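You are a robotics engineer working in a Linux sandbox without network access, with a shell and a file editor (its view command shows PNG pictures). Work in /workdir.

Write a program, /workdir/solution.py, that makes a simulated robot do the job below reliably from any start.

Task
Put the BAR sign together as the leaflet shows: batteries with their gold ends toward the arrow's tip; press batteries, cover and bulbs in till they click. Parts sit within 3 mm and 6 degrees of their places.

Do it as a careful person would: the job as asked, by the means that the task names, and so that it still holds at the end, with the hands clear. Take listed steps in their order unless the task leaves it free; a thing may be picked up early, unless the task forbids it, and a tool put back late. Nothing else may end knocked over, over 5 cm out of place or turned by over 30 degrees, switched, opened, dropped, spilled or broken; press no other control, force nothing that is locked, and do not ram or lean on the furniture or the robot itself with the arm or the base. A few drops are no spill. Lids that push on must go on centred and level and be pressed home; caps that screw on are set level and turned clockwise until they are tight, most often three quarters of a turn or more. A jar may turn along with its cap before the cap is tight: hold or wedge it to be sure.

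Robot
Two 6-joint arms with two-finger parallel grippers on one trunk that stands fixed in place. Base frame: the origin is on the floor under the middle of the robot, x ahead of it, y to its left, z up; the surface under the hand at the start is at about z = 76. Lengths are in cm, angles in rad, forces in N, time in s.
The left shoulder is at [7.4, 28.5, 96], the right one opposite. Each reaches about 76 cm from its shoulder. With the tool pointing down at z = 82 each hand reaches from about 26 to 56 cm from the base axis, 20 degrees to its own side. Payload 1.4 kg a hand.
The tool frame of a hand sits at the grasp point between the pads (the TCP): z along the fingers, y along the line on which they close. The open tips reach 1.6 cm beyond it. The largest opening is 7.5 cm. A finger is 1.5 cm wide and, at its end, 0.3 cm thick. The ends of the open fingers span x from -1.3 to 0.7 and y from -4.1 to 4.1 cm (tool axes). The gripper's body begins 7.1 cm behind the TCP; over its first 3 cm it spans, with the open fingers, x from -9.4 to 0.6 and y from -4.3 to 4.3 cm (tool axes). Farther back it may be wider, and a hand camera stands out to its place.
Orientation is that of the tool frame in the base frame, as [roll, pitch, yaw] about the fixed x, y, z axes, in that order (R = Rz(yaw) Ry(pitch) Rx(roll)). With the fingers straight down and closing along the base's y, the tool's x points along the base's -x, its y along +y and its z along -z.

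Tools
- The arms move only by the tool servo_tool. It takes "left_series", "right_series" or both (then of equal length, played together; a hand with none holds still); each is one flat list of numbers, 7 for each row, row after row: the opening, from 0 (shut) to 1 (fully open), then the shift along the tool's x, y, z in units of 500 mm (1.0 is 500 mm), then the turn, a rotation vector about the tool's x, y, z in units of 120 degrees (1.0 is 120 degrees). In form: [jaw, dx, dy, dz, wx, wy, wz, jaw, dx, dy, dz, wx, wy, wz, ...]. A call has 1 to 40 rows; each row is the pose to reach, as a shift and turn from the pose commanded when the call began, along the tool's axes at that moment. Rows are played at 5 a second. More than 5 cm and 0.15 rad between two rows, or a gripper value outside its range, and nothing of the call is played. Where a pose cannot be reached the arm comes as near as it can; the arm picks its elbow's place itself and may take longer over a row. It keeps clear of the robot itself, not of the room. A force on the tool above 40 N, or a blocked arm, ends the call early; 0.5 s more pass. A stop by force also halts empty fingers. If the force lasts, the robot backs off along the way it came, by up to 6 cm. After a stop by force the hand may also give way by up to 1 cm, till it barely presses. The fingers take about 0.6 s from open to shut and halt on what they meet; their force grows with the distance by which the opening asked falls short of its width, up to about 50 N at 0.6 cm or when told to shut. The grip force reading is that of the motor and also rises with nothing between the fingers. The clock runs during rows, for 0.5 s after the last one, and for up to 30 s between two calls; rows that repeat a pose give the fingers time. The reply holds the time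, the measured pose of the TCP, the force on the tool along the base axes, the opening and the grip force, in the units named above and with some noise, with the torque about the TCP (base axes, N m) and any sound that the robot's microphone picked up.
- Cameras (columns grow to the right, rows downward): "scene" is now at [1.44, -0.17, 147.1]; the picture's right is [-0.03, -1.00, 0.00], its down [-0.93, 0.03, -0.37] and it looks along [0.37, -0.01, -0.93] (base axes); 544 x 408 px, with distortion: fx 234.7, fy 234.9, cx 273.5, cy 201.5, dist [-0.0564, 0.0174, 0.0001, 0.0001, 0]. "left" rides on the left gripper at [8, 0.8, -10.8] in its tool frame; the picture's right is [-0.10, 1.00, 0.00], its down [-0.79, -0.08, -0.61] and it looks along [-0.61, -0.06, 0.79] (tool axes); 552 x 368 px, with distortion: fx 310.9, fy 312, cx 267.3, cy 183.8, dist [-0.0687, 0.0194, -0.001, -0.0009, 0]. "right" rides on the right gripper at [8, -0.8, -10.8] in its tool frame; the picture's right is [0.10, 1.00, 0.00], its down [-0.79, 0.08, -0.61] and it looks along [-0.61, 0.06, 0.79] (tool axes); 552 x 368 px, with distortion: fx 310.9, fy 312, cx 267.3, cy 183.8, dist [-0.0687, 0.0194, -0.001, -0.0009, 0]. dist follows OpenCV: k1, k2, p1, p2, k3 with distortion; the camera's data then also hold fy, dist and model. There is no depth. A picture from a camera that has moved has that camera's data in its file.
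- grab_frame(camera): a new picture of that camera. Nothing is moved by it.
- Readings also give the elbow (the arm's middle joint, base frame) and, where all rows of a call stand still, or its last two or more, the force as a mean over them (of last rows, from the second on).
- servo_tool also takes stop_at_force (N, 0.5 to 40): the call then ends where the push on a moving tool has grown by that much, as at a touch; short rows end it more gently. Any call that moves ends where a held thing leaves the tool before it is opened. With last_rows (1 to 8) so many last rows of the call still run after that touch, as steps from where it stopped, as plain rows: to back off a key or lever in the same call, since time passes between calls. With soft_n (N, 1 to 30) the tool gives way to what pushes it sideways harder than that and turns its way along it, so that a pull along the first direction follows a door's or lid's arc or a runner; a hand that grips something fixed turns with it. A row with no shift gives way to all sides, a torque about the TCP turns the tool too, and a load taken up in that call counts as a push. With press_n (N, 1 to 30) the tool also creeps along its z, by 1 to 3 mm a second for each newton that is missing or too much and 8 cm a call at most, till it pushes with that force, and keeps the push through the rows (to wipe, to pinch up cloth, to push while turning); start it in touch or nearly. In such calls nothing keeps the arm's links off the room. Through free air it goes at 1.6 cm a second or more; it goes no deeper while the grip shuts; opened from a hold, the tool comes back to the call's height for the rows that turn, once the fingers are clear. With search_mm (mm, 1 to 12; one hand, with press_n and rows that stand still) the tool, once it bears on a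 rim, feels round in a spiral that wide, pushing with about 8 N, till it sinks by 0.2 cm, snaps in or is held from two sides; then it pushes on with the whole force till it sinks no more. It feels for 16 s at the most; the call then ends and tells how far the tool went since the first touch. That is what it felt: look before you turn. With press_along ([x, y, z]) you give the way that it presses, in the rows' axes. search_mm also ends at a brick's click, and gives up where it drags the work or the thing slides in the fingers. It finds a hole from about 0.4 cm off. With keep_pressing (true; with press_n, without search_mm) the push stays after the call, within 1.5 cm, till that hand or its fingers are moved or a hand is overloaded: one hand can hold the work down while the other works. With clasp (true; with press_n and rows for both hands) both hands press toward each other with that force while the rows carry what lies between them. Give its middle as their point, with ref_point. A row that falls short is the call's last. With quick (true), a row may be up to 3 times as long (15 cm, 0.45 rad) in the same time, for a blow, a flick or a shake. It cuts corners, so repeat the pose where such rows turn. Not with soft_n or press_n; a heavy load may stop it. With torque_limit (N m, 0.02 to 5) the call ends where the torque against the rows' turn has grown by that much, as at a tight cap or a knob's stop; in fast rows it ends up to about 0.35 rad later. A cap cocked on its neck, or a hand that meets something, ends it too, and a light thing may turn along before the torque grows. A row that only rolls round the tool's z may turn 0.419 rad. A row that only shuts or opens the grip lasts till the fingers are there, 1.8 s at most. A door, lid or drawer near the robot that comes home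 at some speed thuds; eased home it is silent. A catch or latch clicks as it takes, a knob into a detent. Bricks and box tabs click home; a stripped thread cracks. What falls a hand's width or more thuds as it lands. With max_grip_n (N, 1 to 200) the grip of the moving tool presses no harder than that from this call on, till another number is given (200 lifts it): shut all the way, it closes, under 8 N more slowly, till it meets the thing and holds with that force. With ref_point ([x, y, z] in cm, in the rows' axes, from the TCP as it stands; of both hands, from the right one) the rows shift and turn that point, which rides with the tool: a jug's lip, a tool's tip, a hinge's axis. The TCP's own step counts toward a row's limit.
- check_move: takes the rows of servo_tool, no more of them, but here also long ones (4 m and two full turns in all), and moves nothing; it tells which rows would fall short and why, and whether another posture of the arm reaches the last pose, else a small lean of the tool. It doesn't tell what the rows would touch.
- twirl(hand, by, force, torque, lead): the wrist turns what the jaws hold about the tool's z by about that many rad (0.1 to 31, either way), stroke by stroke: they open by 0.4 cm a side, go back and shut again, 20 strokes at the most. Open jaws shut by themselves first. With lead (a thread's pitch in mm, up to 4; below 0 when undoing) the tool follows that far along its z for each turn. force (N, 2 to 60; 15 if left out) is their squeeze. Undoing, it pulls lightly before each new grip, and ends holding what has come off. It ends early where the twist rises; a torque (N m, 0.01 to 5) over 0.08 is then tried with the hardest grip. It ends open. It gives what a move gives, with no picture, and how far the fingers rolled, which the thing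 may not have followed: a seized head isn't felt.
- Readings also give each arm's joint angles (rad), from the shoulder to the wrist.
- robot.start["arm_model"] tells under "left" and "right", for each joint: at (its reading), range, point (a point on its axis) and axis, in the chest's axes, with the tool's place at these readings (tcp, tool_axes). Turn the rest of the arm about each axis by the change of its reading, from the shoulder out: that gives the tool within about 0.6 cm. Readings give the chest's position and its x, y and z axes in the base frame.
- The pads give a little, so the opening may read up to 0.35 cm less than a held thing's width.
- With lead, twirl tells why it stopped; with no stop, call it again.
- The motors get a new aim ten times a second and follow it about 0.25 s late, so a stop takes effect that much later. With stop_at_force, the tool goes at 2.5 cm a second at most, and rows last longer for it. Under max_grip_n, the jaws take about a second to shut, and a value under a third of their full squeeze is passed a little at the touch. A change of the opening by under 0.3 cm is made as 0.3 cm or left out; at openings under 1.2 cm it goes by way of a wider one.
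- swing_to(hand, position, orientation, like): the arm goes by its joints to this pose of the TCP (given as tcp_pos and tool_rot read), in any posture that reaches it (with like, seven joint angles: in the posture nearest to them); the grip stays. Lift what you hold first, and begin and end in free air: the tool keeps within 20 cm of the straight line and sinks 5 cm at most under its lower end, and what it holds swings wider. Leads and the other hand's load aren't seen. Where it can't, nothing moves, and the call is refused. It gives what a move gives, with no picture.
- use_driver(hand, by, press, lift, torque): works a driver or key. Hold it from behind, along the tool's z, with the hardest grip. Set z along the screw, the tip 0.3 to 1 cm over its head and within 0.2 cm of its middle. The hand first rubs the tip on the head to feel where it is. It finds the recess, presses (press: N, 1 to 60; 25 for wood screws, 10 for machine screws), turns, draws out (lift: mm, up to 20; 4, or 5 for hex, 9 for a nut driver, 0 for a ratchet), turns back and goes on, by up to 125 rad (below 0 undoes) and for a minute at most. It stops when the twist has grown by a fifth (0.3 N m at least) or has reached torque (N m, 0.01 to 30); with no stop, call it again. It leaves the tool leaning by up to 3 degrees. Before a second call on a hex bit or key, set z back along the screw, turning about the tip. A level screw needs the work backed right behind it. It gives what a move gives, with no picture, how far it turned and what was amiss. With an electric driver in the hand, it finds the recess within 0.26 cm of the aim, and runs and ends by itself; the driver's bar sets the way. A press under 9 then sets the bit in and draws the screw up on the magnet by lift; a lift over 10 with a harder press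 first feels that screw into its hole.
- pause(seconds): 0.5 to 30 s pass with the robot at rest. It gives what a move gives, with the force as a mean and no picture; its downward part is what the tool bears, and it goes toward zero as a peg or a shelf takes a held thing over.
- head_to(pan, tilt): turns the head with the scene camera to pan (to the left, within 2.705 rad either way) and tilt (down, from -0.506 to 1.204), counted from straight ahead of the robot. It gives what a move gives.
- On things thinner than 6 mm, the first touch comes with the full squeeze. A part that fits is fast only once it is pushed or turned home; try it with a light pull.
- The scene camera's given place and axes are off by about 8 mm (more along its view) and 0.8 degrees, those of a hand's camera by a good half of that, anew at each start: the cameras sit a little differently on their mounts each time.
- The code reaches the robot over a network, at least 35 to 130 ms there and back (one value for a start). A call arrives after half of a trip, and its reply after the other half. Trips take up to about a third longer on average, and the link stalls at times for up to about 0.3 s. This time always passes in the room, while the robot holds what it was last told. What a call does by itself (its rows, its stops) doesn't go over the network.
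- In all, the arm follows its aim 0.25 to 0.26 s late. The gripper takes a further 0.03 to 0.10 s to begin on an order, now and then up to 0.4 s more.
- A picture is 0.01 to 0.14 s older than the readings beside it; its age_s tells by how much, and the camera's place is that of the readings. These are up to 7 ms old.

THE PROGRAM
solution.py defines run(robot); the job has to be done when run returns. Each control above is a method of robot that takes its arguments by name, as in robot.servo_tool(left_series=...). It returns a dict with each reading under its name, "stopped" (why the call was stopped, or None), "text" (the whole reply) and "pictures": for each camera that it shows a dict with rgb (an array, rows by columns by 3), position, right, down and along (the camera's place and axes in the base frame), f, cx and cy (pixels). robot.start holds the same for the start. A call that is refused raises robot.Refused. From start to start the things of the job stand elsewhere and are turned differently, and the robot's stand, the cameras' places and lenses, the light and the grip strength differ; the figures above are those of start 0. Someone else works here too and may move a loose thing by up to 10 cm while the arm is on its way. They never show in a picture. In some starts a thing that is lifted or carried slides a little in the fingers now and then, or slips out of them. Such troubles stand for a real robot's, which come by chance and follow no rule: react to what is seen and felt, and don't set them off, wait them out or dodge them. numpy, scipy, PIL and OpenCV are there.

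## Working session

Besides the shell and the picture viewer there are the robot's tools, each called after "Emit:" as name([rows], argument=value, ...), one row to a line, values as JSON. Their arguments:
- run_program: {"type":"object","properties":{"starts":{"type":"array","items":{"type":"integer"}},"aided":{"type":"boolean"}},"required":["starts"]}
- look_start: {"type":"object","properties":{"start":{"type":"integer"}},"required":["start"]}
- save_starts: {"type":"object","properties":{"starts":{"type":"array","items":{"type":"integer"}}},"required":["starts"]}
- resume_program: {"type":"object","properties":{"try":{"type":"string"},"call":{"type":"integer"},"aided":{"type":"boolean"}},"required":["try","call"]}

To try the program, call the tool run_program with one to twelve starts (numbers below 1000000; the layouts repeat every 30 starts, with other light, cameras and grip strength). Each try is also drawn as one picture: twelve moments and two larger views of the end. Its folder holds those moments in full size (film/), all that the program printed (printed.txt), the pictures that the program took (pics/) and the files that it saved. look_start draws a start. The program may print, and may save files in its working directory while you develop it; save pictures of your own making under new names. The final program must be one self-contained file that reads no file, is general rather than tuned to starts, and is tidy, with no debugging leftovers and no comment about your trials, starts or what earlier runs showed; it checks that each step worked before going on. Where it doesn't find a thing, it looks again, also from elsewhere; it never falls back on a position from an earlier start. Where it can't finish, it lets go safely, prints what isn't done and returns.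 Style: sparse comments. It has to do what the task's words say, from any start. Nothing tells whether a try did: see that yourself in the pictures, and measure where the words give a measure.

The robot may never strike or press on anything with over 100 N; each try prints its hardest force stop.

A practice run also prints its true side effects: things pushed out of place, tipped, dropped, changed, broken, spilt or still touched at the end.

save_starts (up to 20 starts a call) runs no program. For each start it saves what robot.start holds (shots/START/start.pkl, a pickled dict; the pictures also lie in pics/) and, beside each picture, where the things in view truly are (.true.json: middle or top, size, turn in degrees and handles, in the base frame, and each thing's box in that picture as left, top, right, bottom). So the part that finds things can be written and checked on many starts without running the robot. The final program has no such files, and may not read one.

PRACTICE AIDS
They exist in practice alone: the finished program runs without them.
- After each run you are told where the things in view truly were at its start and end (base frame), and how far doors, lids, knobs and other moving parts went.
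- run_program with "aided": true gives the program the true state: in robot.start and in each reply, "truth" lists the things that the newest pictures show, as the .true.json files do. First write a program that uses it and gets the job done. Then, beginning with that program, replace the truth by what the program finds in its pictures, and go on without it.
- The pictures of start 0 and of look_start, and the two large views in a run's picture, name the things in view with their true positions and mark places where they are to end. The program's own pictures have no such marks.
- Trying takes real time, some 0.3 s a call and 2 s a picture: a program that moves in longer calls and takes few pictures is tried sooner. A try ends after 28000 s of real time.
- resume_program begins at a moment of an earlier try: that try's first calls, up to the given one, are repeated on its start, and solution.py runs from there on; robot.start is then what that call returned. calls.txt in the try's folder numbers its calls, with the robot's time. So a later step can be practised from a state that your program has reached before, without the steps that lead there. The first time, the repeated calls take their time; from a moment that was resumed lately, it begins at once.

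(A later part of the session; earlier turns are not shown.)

View /workdir/runs/049_start25/film.png

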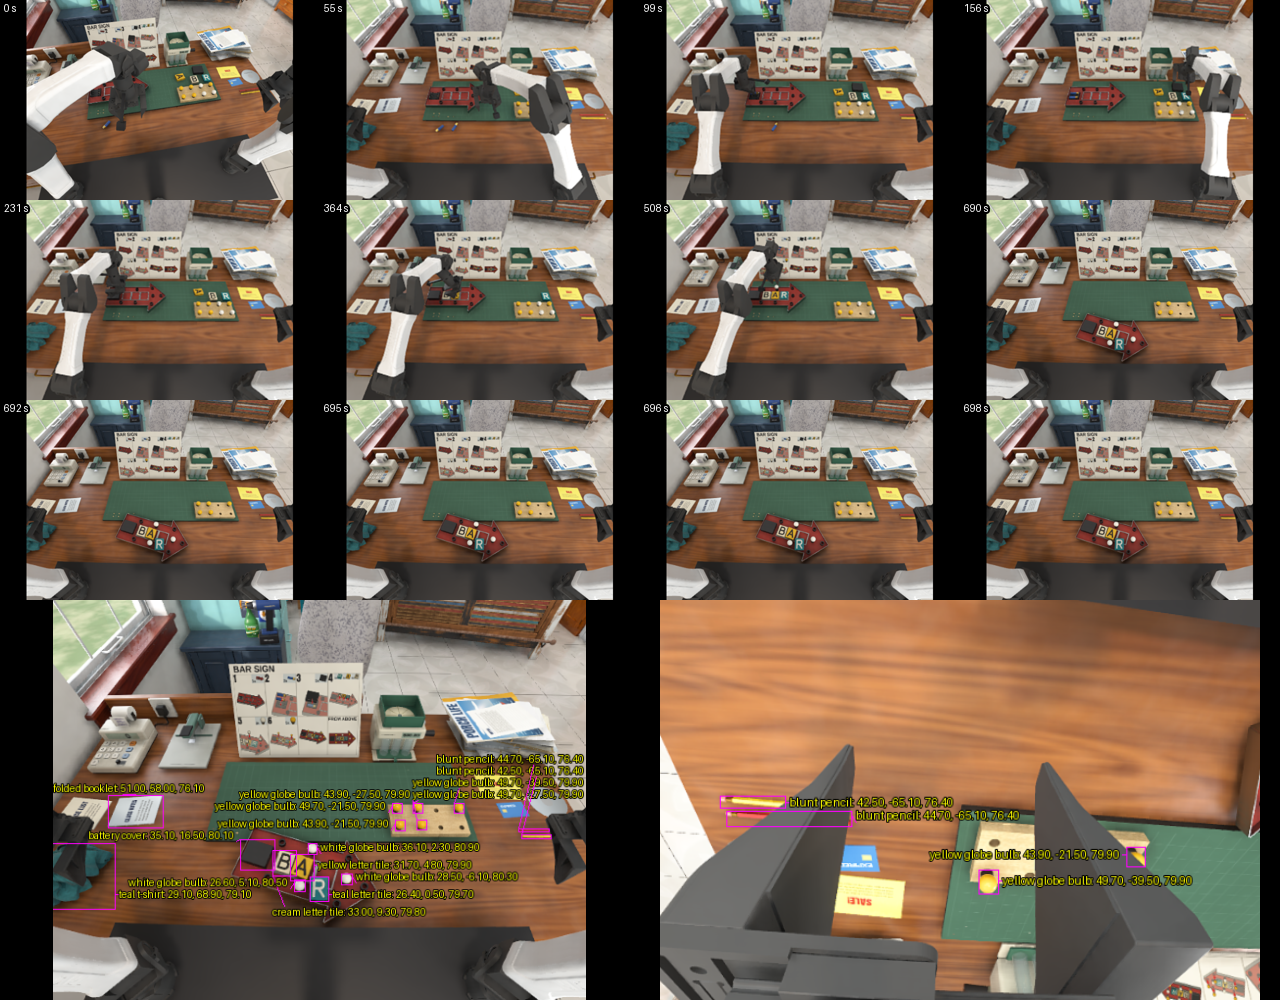

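View /workdir/runs/049_start28/film.png

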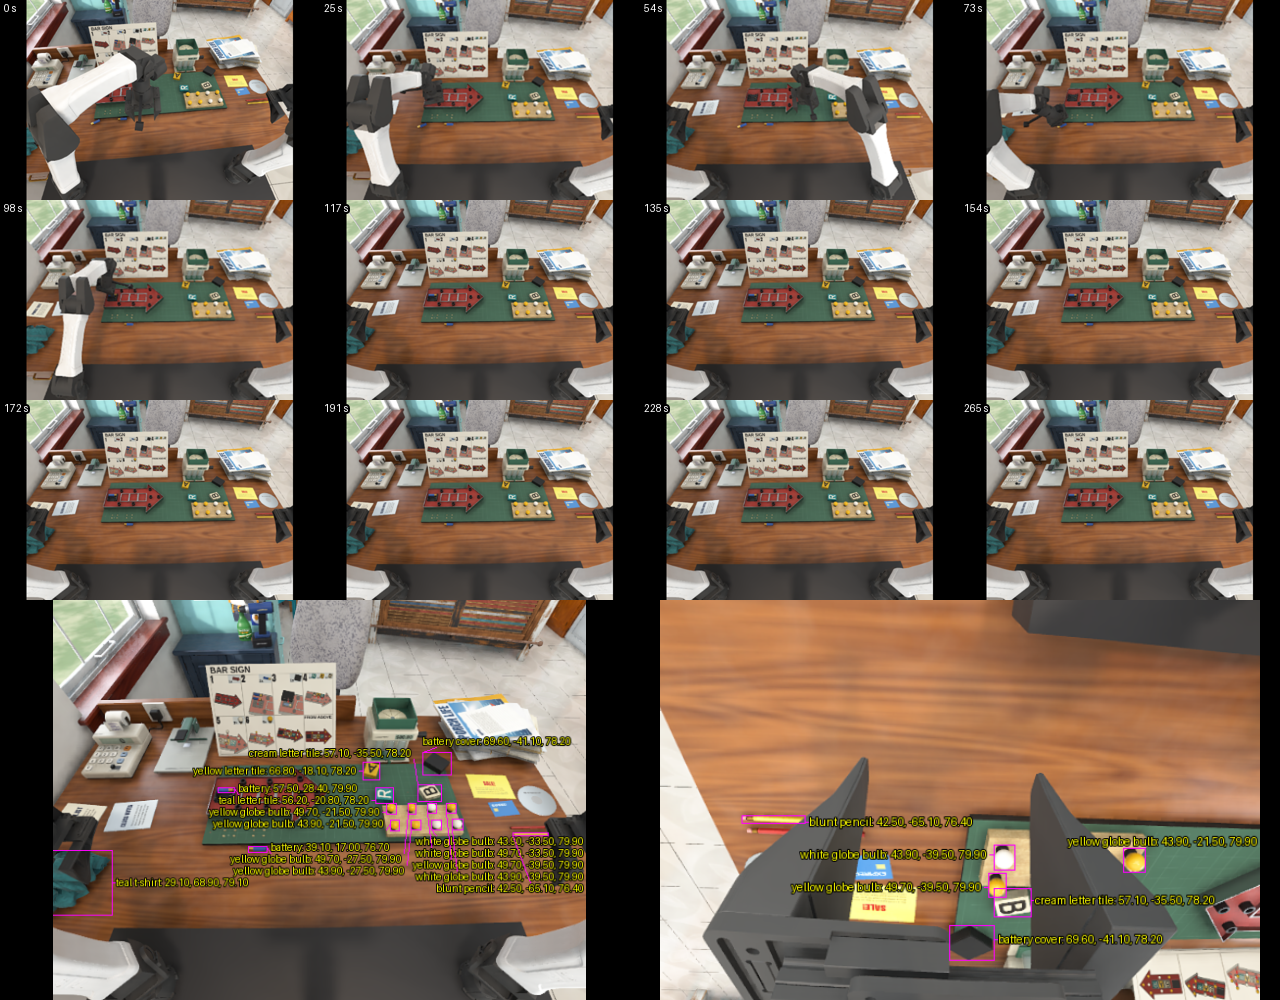

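```bash
cd /workdir; wc -l src/*; cat calls.py; cat build.sh
```

```text
  125 src/a_geometry.py
  324 src/b_pictures.py
   50 src/c_hand.py
  375 src/d_kit.py
  261 src/e_arm.py
  207 src/f_room.py
  171 src/g_plan.py
  427 src/h_job.py
 1940 total
import pickle,sys,glob
run=sys.argv[1]
L={n:(name,kw,o) for n,name,kw,o in pickle.load(open(f'runs/{run}/log.pkl','rb'))}
for k in range(int(sys.argv[2]),int(sys.argv[3])+1):
    name,kw,o=L[k]
    if name=='grab_frame': continue
    s='left' if 'left_series' in kw or kw.get('hand')=='left' else 'right'
    print(k,name[:5],s[0],len(kw.get(s+'_series',[]))//7,o.get('t'),o.get(s+'_tcp_pos'),'F',o.get(s+'_contact_force'),'w',o.get(s+'_width'),o['stopped'] or '',o.get('heard') or '')
#!/bin/sh
cd /workdir; cat src/*.py > lib.py; cat lib.py "$@" > solution.py
```

```bash
cd /workdir; ls runs/049_start25 runs/049_start25/film | head -40; ls runs/049_start25/pics | tail -50; sed -n 330,385p runs/049_start25/calls.txt | cut -c1-260
```

```text
runs/049_start25:
calls.txt
film
film.png
pics
printed.txt
solution.py

runs/049_start25/film:
00_0s.png
01_55s.png
02_99s.png
03_156s.png
04_231s.png
05_364s.png
06_508s.png
07_690s.png
08_692s.png
09_695s.png
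10_696s.png
11_698s.png
390_left.json
390_left.png
394_left.json
394_left.png
397_left.json
397_left.png
403_left.json
403_left.png
405_scene.json
405_scene.png
407_left.json
407_left.png
409_left.json
409_left.png
411_left.json
411_left.png
413_left.json
413_left.png
417_left.json
417_left.png
419_left.json
419_left.png
427_scene.json
427_scene.png
428_scene.json
428_scene.png
429_scene.json
429_scene.png
430_scene.json
430_scene.png
431_scene.json
431_scene.png
432_scene.json
432_scene.png
433_scene.json
433_scene.png
434_scene.json
434_scene.png
435_scene.json
435_scene.png
436_scene.json
436_scene.png
437_scene.json
437_scene.png
438_scene.json
438_scene.png
439_scene.json
439_scene.png
440_scene.json
440_scene.png
330 604.7 s servo_tool
331 604.8 s grab_frame
332 606.8 s servo_tool
333 606.9 s grab_frame
334 609.2 s servo_tool
335 610.6 s servo_tool
336 610.7 s grab_frame
337 612.7 s servo_tool
338 614.5 s servo_tool
339 614.6 s grab_frame
340 616.8 s servo_tool
341 618.2 s servo_tool
342 618.3 s grab_frame
343 620.8 s servo_tool
344 622.6 s servo_tool
345 622.7 s grab_frame
346 624.3 s servo_tool
347 625.7 s servo_tool
348 625.8 s grab_frame
349 627.6 s servo_tool
350 629.4 s servo_tool
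351 629.5 s grab_frame
352 631.1 s servo_tool
353 635.1 s servo_tool
354 635.2 s grab_frame
355 640.5 s servo_tool
356 642.3 s servo_tool
357 643.7 s servo_tool
358 644.9 s servo_tool
359 646.5 s servo_tool
360 646.6 s grab_frame
361 653.2 s servo_tool
362 653.3 s grab_frame
363 658.5 s servo_tool
364 658.6 s grab_frame
365 661.5 s servo_tool
366 661.6 s grab_frame
367 663.5 s servo_tool
368 663.5 s grab_frame
369 666.4 s servo_tool
370 666.5 s grab_frame
371 669.1 s servo_tool
372 670.8 s servo_tool
373 672.0 s servo_tool
374 672.0 s grab_frame
375 675.8 s servo_tool
376 675.9 s grab_frame
377 677.9 s servo_tool
378 681.5 s servo_tool
379 682.3 s swing_to
380 683.7 s servo_tool
381 684.9 s servo_tool
382 690.2 s servo_tool
383 690.3 s grab_frame
384 690.9 s grab_frame
385 691.6 s grab_frame
```

```bash
cd /workdir && cat src/h_job.py
```

```text
# ---------------------------------------------------------------- the job

class Job(Planner):
    """While a part is held, grip is its pose in the tool's frame."""
    arm = part = grip = anchors = width = place = None

    def prepare(self):
        for arm in self.arms:
            arm.measure_mount()
        pic = self.find_board()
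        self.find_sign(pic)
        self.survey(pic)
        for arm in self.arms:
            if not (self.calibrate(arm) or self.calibrate(arm)):
                raise Trouble(f'the {arm.side} hand does not see the sign')

    # -------- finding parts

    def sightings(self, part, pic):
        homes = self.board.pose @ part.homes
        homes = homes[self.vacant(part, pic, homes)]
        for _, T in search(pic, part, homes, (0, 0, 0, 0.3, 0.3, 0), 8):
            yield homes[norm(homes[:, :3, 3] - T[:3, 3]).argmin()]
        yield from (T for _, T in self.hunt(part, pic))

    def survey(self, pic):
        for part in self.parts[::-1]:
            if part.pose is None:
                part.pose = next(self.sightings(part, pic), None)

    def view(self, place, back, side=1):
        """A picture of a place from the nearer hand. Far out, the hand rolls so that its camera still looks from above."""
        for arm in sorted(self.arms, key=lambda arm: norm(arm.base - place)):
            way, roll = heading(place - arm.base), side * arm.outward * 1.3
            turns = [hand_turn(way, tilt * DEG, roll * (tilt > 25)) for tilt in range(10, 56, 5)]
            goal = arm.first_reached([pose(place, turn) @ pose(-back * Z) for turn in turns])
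            if goal is not None:
                self.use(arm)
                arm.travel(goal, self.boxes())
                return arm.picture()
        return None

    def adopt(self, part, fit):
        part.sure = bool(fit)
        if fit:
            part.pose = part.tidy(fit.pose)
            part.lost, part.mirages = part.fallen, ()
        return part.sure

    def spot(self, part, pic, within):
        return self.adopt(part, self.fit_part(part, pic, part.pose, within))

    def inspect(self, part):
        pictures = ((self.view(part.pose[:3, 3], back, side), within) for back, side, within in ((10, 1, 3.5), (15, -1, 8)))
        fits = (self.fit_part(part, pic, part.pose, within) for pic, within in pictures if pic)
        return self.adopt(part, best_fit(filter(None, fits), 0.66, 14, 0.85))

    def locate(self, part):
        """Makes sure of a part's pose; looks for it all over the table if it is not where it was."""
        if part.sure or part.pose is not None and self.inspect(part):
            return
        part.pose = None
        places = list(self.sightings(part, self.scene()))[:4]
        for part.pose in places:
            if self.inspect(part):
                return
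        part.pose, part.lost, part.mirages = None, True, (*part.mirages[-2:], places)
        raise Trouble(f'the {part.name} is not in sight')

    def review(self):
        """Looks over the table and the sign for things that are no longer where they were."""
        pic = self.scene()
        self.find_sign(pic)
        covered = any(part.fitted and part.name == 'cover' for part in self.parts)
        for part in self.parts:
            part.sure = False
            if part.pose is None or covered and part.name == 'battery':
                continue
            if climb(pic, part, part.pose, np.array([0, 0, 0.05, 0.5, 0.5, 0.1]) * (0.3 if part.fitted else 1))[0] < 0.55:
                part.pose = part.seat = None
        self.survey(pic)

    # -------- taking and holding

    def hover(self, part, arm, tool, opening):
        """Sees the part from above a tool pose, and moves that pose along with it."""
        self.use(arm)
        arm.travel(shifted(tool, HOVER), self.boxes(), opening)
        before = part.pose
        if not self.spot(part, arm.picture(), 1.5):
            self.shunned += (tool,)
            raise Trouble(f'the {part.name} is not where it was')
        now = min((part.pose @ twin for twin in part.twins), key=lambda T: norm(between(before, T)))
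        return (now @ inv(before) if isinstance(part, Slab) else pose(now[:3, 3] - before[:3, 3])) @ tool

    def approach(self, part, arm, hold, tool):
        """Hovers over the part until the hand is in line with it; changes the hold if the planned one turns out poor."""
        for _ in range(4):
            aimed, moved = tool, self.hover(part, arm, tool, min(hold[1] + part.room, FULL))
            (cost,), (tool,) = self.grasps(arm, part, [hold], self.boxes(part))
            if cost > 12:
                ways = [way for way in self.pickups(part) if way[1] is arm]
                if not ways:
                    return None, None
                _, _, hold, tool = min(ways, key=lambda way: way[0] + 3 * norm(between(moved, way[3]) * (6, 6, 6, 1, 1, 1)))
            if norm(between(aimed, tool) * (6, 6, 6, 1, 1, 1)) < 1:
                break
        return hold, tool

    def descend(self, arm, tool, up=Z):
        """Goes down to a tool pose. A leaning hand that rubs on something eases back a little."""
        self.shunned += (tool,)
        arm.straight(*(shifted(tool, height * up) for height in (2.8, 0.5, 0.25, 0)), step=0.8)
        high = arm.tool[2, 3] - tool[2, 3]
        if high > 0.15:
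            arm.straight(shifted(tool, -min(high, 0.4) * Z - 0.5 * (high > 0.45) * tool[:3, 2] * (1, 1, 0)))
        if arm.tool[2, 3] > tool[2, 3] + 0.45:
            raise Trouble('a finger met something')

    def take(self, part, arm, hold, tool):
        """Picks the part up; False if, seen from close by, it offers no grip."""
        hold, tool = self.approach(part, arm, hold, tool)
        if hold is None:
            return False
        self.descend(arm, tool, self.way_in(part, arm, tool))
        seen = inv(arm.tool) @ part.pose
        arm.grip(0)
        if not 0.7 * hold[1] < arm.width < hold[1] + 0.8:
            raise Trouble(f'the {part.name} was missed')
        self.arm, self.part, self.width, part.sure = arm, part, arm.width, False
        self.grip = part.pinched(seen)
        self.anchors = [self.grip]
        arm.load = apply(self.grip, part.hull)
        arm.rise(3.5)
        self.fit_held(arm.picture(), pose(self.grip[:3, 3], seen[:3, :3]))
        self.anchors, self.shunned = [self.grip], self.shunned[:-1]
        return True

    def holding(self):
        return self.part is not None and self.arm.width > 0.6 * self.width

    def fit_held(self, pic, *others):
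        """Measures how the part sits in the fingers. The anchors, grips trusted before, fill in what the picture can't tell."""
        arm, part, tool = self.arm, self.part, self.arm.tool
        if not self.holding():
            raise Trouble(f'the {part.name} slipped out')
        screens = self.screens(part) + carried(self.sign.pose, self.sign.frames)

        def fits(grips, play):
            for grip, reaches in itertools.product(grips, ([4, 3, 2, 2], [10, 7, 4, 3, 2, 2])):
                fit = Fit(pic, tool @ grip, part.edges, play, reaches, screens, tool @ pose(grip[:3, 3]))
                fit.grip = part.unspun(inv(tool) @ fit.pose, self.grip)
                fit.slip = min(norm(between(anchor, fit.grip) * (2, 2, 2, 1, 1, 1)) for anchor in self.anchors)
                fit.score -= 8 * fit.slip
                if clearance(PADS, carried(fit.grip, part.solid)).min() < 0:
                    yield fit

        known = [*self.anchors, *others, *(self.anchors[0] @ roll for roll in part.rolls)]
        fit = best_fit(fits(known, part.play * (1 if others else 0.5)), 0.66, 10, 0.8)
        if not fit or fit.slip > 0.4:
            steps = grid([0], np.arange(-3, 4) * 0.15, [0], np.arange(-3, 4) * 0.4, [0], np.arange(-3, 4) * 0.4)
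            middle = pose(self.grip[:3, 3])
            poses = tool @ middle @ np.array([motion(d) for d in steps]) @ inv(middle) @ self.grip
            grips = [inv(tool) @ T for _, T in search(pic, part, poses, [0.06] * 3 + [0.2] * 3, 4, 0.5)]
            fit = best_fit(fits(known + grips, part.play * 1.3), 0.55, 0)
        if fit and fit.count >= 10:
            self.grip, self.width = fit.grip, arm.width
            self.anchors = [fit.grip] * int(fit.slip > 0.4) + self.anchors
        part.pose = tool @ self.grip
        arm.load = apply(self.grip, part.hull)
        return fit

    def carry(self, place):
        self.part.pose = None
        self.arm.travel(place @ inv(self.grip), self.boxes())

    def glide(self, place, *heights, step=2.5):
        self.arm.straight(*(shifted(place, height * Z) @ inv(self.grip) for height in heights), step=step)

    def drop_grip(self):
        self.part.pose, self.arm.load = self.arm.tool @ self.grip, np.zeros((0, 3))
        self.arm = self.part = self.grip = None

    def release(self):
        arm = self.arm
        arm.push(-Z)
        arm.grip(self.width + self.part.room / 2)
        self.drop_grip()
        arm.rise(4)
        arm.grip(FULL)
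        return arm.picture()

    def set_down(self, seat=None):
        """Puts the held part where it can best be taken to its seat from, or else aside."""
        arm, part = self.arm, self.part
        if not self.sign.sure:
            self.find_sign(self.scene())
        part.pose = arm.tool @ self.grip
        for lift, aside in itertools.product((0, 0.35, 0.8), (seat is None, seat is not None)):
            stops = self.stops(part, aside)
            cost, tools = self.set_downs(arm, part, shifted(stops, lift * Z), (inv(self.grip), self.width))
            if len(stops) and cost.min() < NEVER:
                break
        else:
            raise Trouble(f'there is no place for the {part.name}')
        place = tools[(cost if seat is None else cost + self.onward(part, seat, stops)).argmin()] @ self.grip
        righting = not part.ready
        self.carry(shifted(place, 2 * Z))
        if not righting:  # on edge, a slab's shaded face misleads the camera
            self.fit_held(arm.picture())
        self.glide(place, 1.2, -0.35, step=0.25)
        self.spot(part, self.release(), 2.0)

    # -------- making room

    def turn(self, part):
        """Nudges a slab that lies too far out to be gripped as it is turned."""
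        arm = min(self.arms, key=lambda arm: norm(arm.base - part.pose[:3, 3]))
        tool, shift = self.nudge(arm, part) if isinstance(part, Slab) and abs(part.pose[2, 2]) > 0.7 else (None, None)
        if tool is None:
            return False
        tool = self.hover(part, arm, tool, 0)
        self.descend(arm, tool)
        part.sure = False
        arm.straight(shifted(tool, shift), step=0.25)
        arm.straight(shifted(tool, 0.6 * shift))
        arm.rise(4)
        self.shunned = self.shunned[:-1]
        return True

    def free(self, part, *freeing):
        """Makes a part easier to grip by setting aside what is in the way, or by turning it."""
        blockers = [other for other in self.blockers(part) if other not in freeing]
        if not blockers and self.turn(part):
            return
        apart = {other: norm(other.pose[:3, 3] - part.pose[:3, 3])
                 for other in self.loose if other.pose is not None and other not in (part, *freeing)}
        for other in blockers or [other for other in sorted(apart, key=apart.get) if apart[other] < 15]:
            self.locate(other)
            ways = self.pickups(other)
            if ways and self.take(other, *ways[0][1:]):
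                return self.set_down()
            return self.free(other, part, *freeing)
        raise Trouble(f'the {part.name} cannot be gripped')

    # -------- seating

    def observe(self, seat, tracking=True):
        """Looks at the held part and the sign in one picture; returns the part's offset from the seat."""
        pic = self.arm.picture()
        self.fit_held(pic)
        fit = self.fit_target(self.sign, self.arm, pic)
        if not fit and not tracking:
            fit = self.fit_target(self.sign, self.arm, pic, rough=True)
            self.sign.sure = bool(fit)
            if not fit:
                raise Trouble('the sign is not where it was')
        if fit:
            self.move_sign(fit.pose)
            self.place = fit.pose @ seat
        return self.part.pose[:3, 3] - self.place[:3, 3]

    def line_up(self, seat, aside):
        """Brings the held part to just over its seat, looking after each move."""
        for _ in range(4):
            rough = norm((self.part.pose - self.place)[:2, 3]) > 0.6
            self.glide(shifted(self.place, aside), self.part.entry + 1.6, self.part.entry + (1.3 if rough else 0.6))
            if norm((self.observe(seat) - aside)[:2]) < 0.27 and not rough:
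                break

    def regrip(self, lift):
        """Lets the held part settle where it is, and takes it a little higher up."""
        arm = self.arm
        for _ in range(2):
            arm.push(-Z)
        arm.grip(self.width + 0.5)
        arm.straight(shifted(arm.tool, lift * Z))
        arm.grip(0)

    def press(self):
        """Presses the held part harder and harder, and anew in case the fingertips bore the push; tells whether it clicked."""
        arm = self.arm
        for lift in (0, 0.3, 0.1):
            if lift:
                self.regrip(lift)
            for force in range(9, 34, 6):
                arm.push(-force * Z)
                if 'snap' in arm.heard:
                    return True
                if arm.astray or arm.force[2] > 26 + 20 * lift:
                    break
        return False

    def insert(self, seat):
        """Lowers the held part into its seat. The camera judges distance least well, so further tries vary that."""
        arm, part = self.arm, self.part
        self.carry(shifted(self.sign.pose @ seat, HOVER))
        self.observe(seat, tracking=False)
        arm.heard = ''
        for attempt, vary in enumerate(part.blur * np.array([0, 0, -1, 1, 0, -1.7, 1.7, 0])):
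            aside = vary * unit((part.pose - arm.tool @ arm.mount)[:3, 3] * (1, 1, 0))
            self.line_up(seat, aside)
            self.glide(shifted(self.place, aside), part.entry + 0.35, part.entry + 0.05, part.entry - 0.3)
            arm.push(-4 * Z, arm.aim)
            off = self.observe(seat)
            inside = off[2] < part.caught + 0.03 * attempt and norm(off[:2]) < 0.6
            if 'snap' in arm.heard or inside and (not part.clicks or self.press()):
                return self.release()
            arm.rise(part.entry + 1.6 - off[2] + 2 * inside)
            if inside:
                break
        raise Trouble(f'the {part.name} does not go in')

    def seated(self, part, seat, arm, pic):
        """Whether the picture shows the part in its seat; None if it can't tell."""
        sign = self.fit_target(self.sign, arm, pic)
        place = (sign.pose if sign else self.sign.pose) @ seat
        screens = self.screens(part) + carried(self.sign.pose, self.sign.frames)
        fits = (Fit(pic, place, part.edges, part.spread, reaches, screens) for reaches in ([4, 3, 2, 2], [12, 8, 5, 3, 2]))
        fit = best_fit(fits, 0.6, 20, 0.85)
        if not fit:
            return None
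        off = between(place, fit.pose)
        return norm(off[3:]) < 0.4 and norm(off[:3]) < 4.5 * DEG

    def advance(self, name, seat):
        """Brings a part one step nearer to its seat; tells whether it is there."""
        place = (self.sign.pose @ seat)[:3, 3]

        def effort(part):
            return NEVER if part.pose is None else norm(part.pose[:3, 3] - place) + 4 * part.pose[0, 3] - 60 * part.sure

        choices = sorted((part for part in self.loose if part.name == name), key=effort)
        for part in choices[:2]:
            self.locate(part)
            for other in self.loose:
                if not (other.sure or other.pose is None or len(other.homes)) and norm(other.pose[:2, 3] - part.pose[:2, 3]) < 18:
                    self.inspect(other)
            way = self.plan(part, seat)
            if way:
                break
        else:
            self.free(choices[0])
            return False
        _, arm, hold, tool, direct = way
        planned = tuple(self.seatings(arm, part, seat, [hold])[1]) if direct else ()
        if not self.take(part, arm, hold, tool):
            return False
        (cost,), (tool,) = self.seatings(arm, part, seat, [(inv(self.grip), self.width)])
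        self.shunned += planned
        if cost > (NEVER / 2 if direct else part.relay) or not part.ready:
            self.set_down(seat)
            return False
        seat = inv(self.sign.pose) @ tool @ self.grip
        pic = self.insert(seat)
        part.pose = self.sign.pose @ seat
        if part.clicks or self.seated(part, seat, arm, pic):
            part.seat, self.shunned = seat, ()
        return part.fitted

    def empty_hands(self, name=None, seat=None):
        """Gets the hands up and empty after a step that failed. A part of the given name is kept near its seat."""
        for arm in self.arms:
            arm.regain()
            if arm is self.arm and not self.holding():
                self.part.lost = True
                self.drop_grip()
            if arm is not self.arm and arm.opening == 0:
                arm.grip(arm.width + 1 if arm.width > 0.5 else 0)
            if arm.gaps(arm.tool[None], self.boxes(self.part), arm.width)[0] < 2:
                arm.rise(3)
        if self.part:
            self.set_down(seat if self.part.name == name else None)

    def install(self, name, seat):
        upset = False
        for _ in range(18):
            try:
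                if upset:
                    self.empty_hands(name, seat)
                    self.review()
                upset = False
                if self.advance(name, seat):
                    return
            except SETBACKS as trouble:
                print(f'Trying again: {trouble}.')
                upset = True
        raise Trouble(f'the {name} is not in its place')

    def unfilled(self, seats):
        filled = [part.seat for part in self.parts if part.fitted]
        return [(name, seat) for name, seat in seats if not any(norm((other - seat)[:3, 3]) < 0.7 for other in filled)]

    def assemble(self):
        """Follows the leaflet, and looks the sign over before the cover hides the batteries and again at the end."""
        self.prepare()
        for seats in (SEATS[:2], SEATS):
            for _ in range(3):
                for name, seat in self.unfilled(seats):
                    self.install(name, seat)
                self.review()
                if not self.unfilled(seats):
                    break

    def withdraw(self):
        """Leaves the hands empty and clear; a part that can't be taken anywhere is lowered where it is."""
        for attempt in range(4):
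            try:
                if self.holding() and attempt > 1:
                    hull = apply(self.arm.tool, self.arm.load)
                    self.arm.straight(shifted(self.arm.tool, Z * (self.ground(self.part)(hull) - hull[:, 2]).max()))
                    self.release()
                self.empty_hands()
                return self.use(None)
            except SETBACKS as trouble:
                print(f'While withdrawing: {trouble}.')


def run(robot):
    job = Job(robot)
    try:
        job.assemble()
    except (*SETBACKS, robot.Refused) as trouble:
        print(f'Giving up: {trouble}.')
    job.withdraw()
    missing = [part.name for part in job.loose]
    print('Not done: ' + ', '.join(missing) if missing else 'The sign is assembled.')
```

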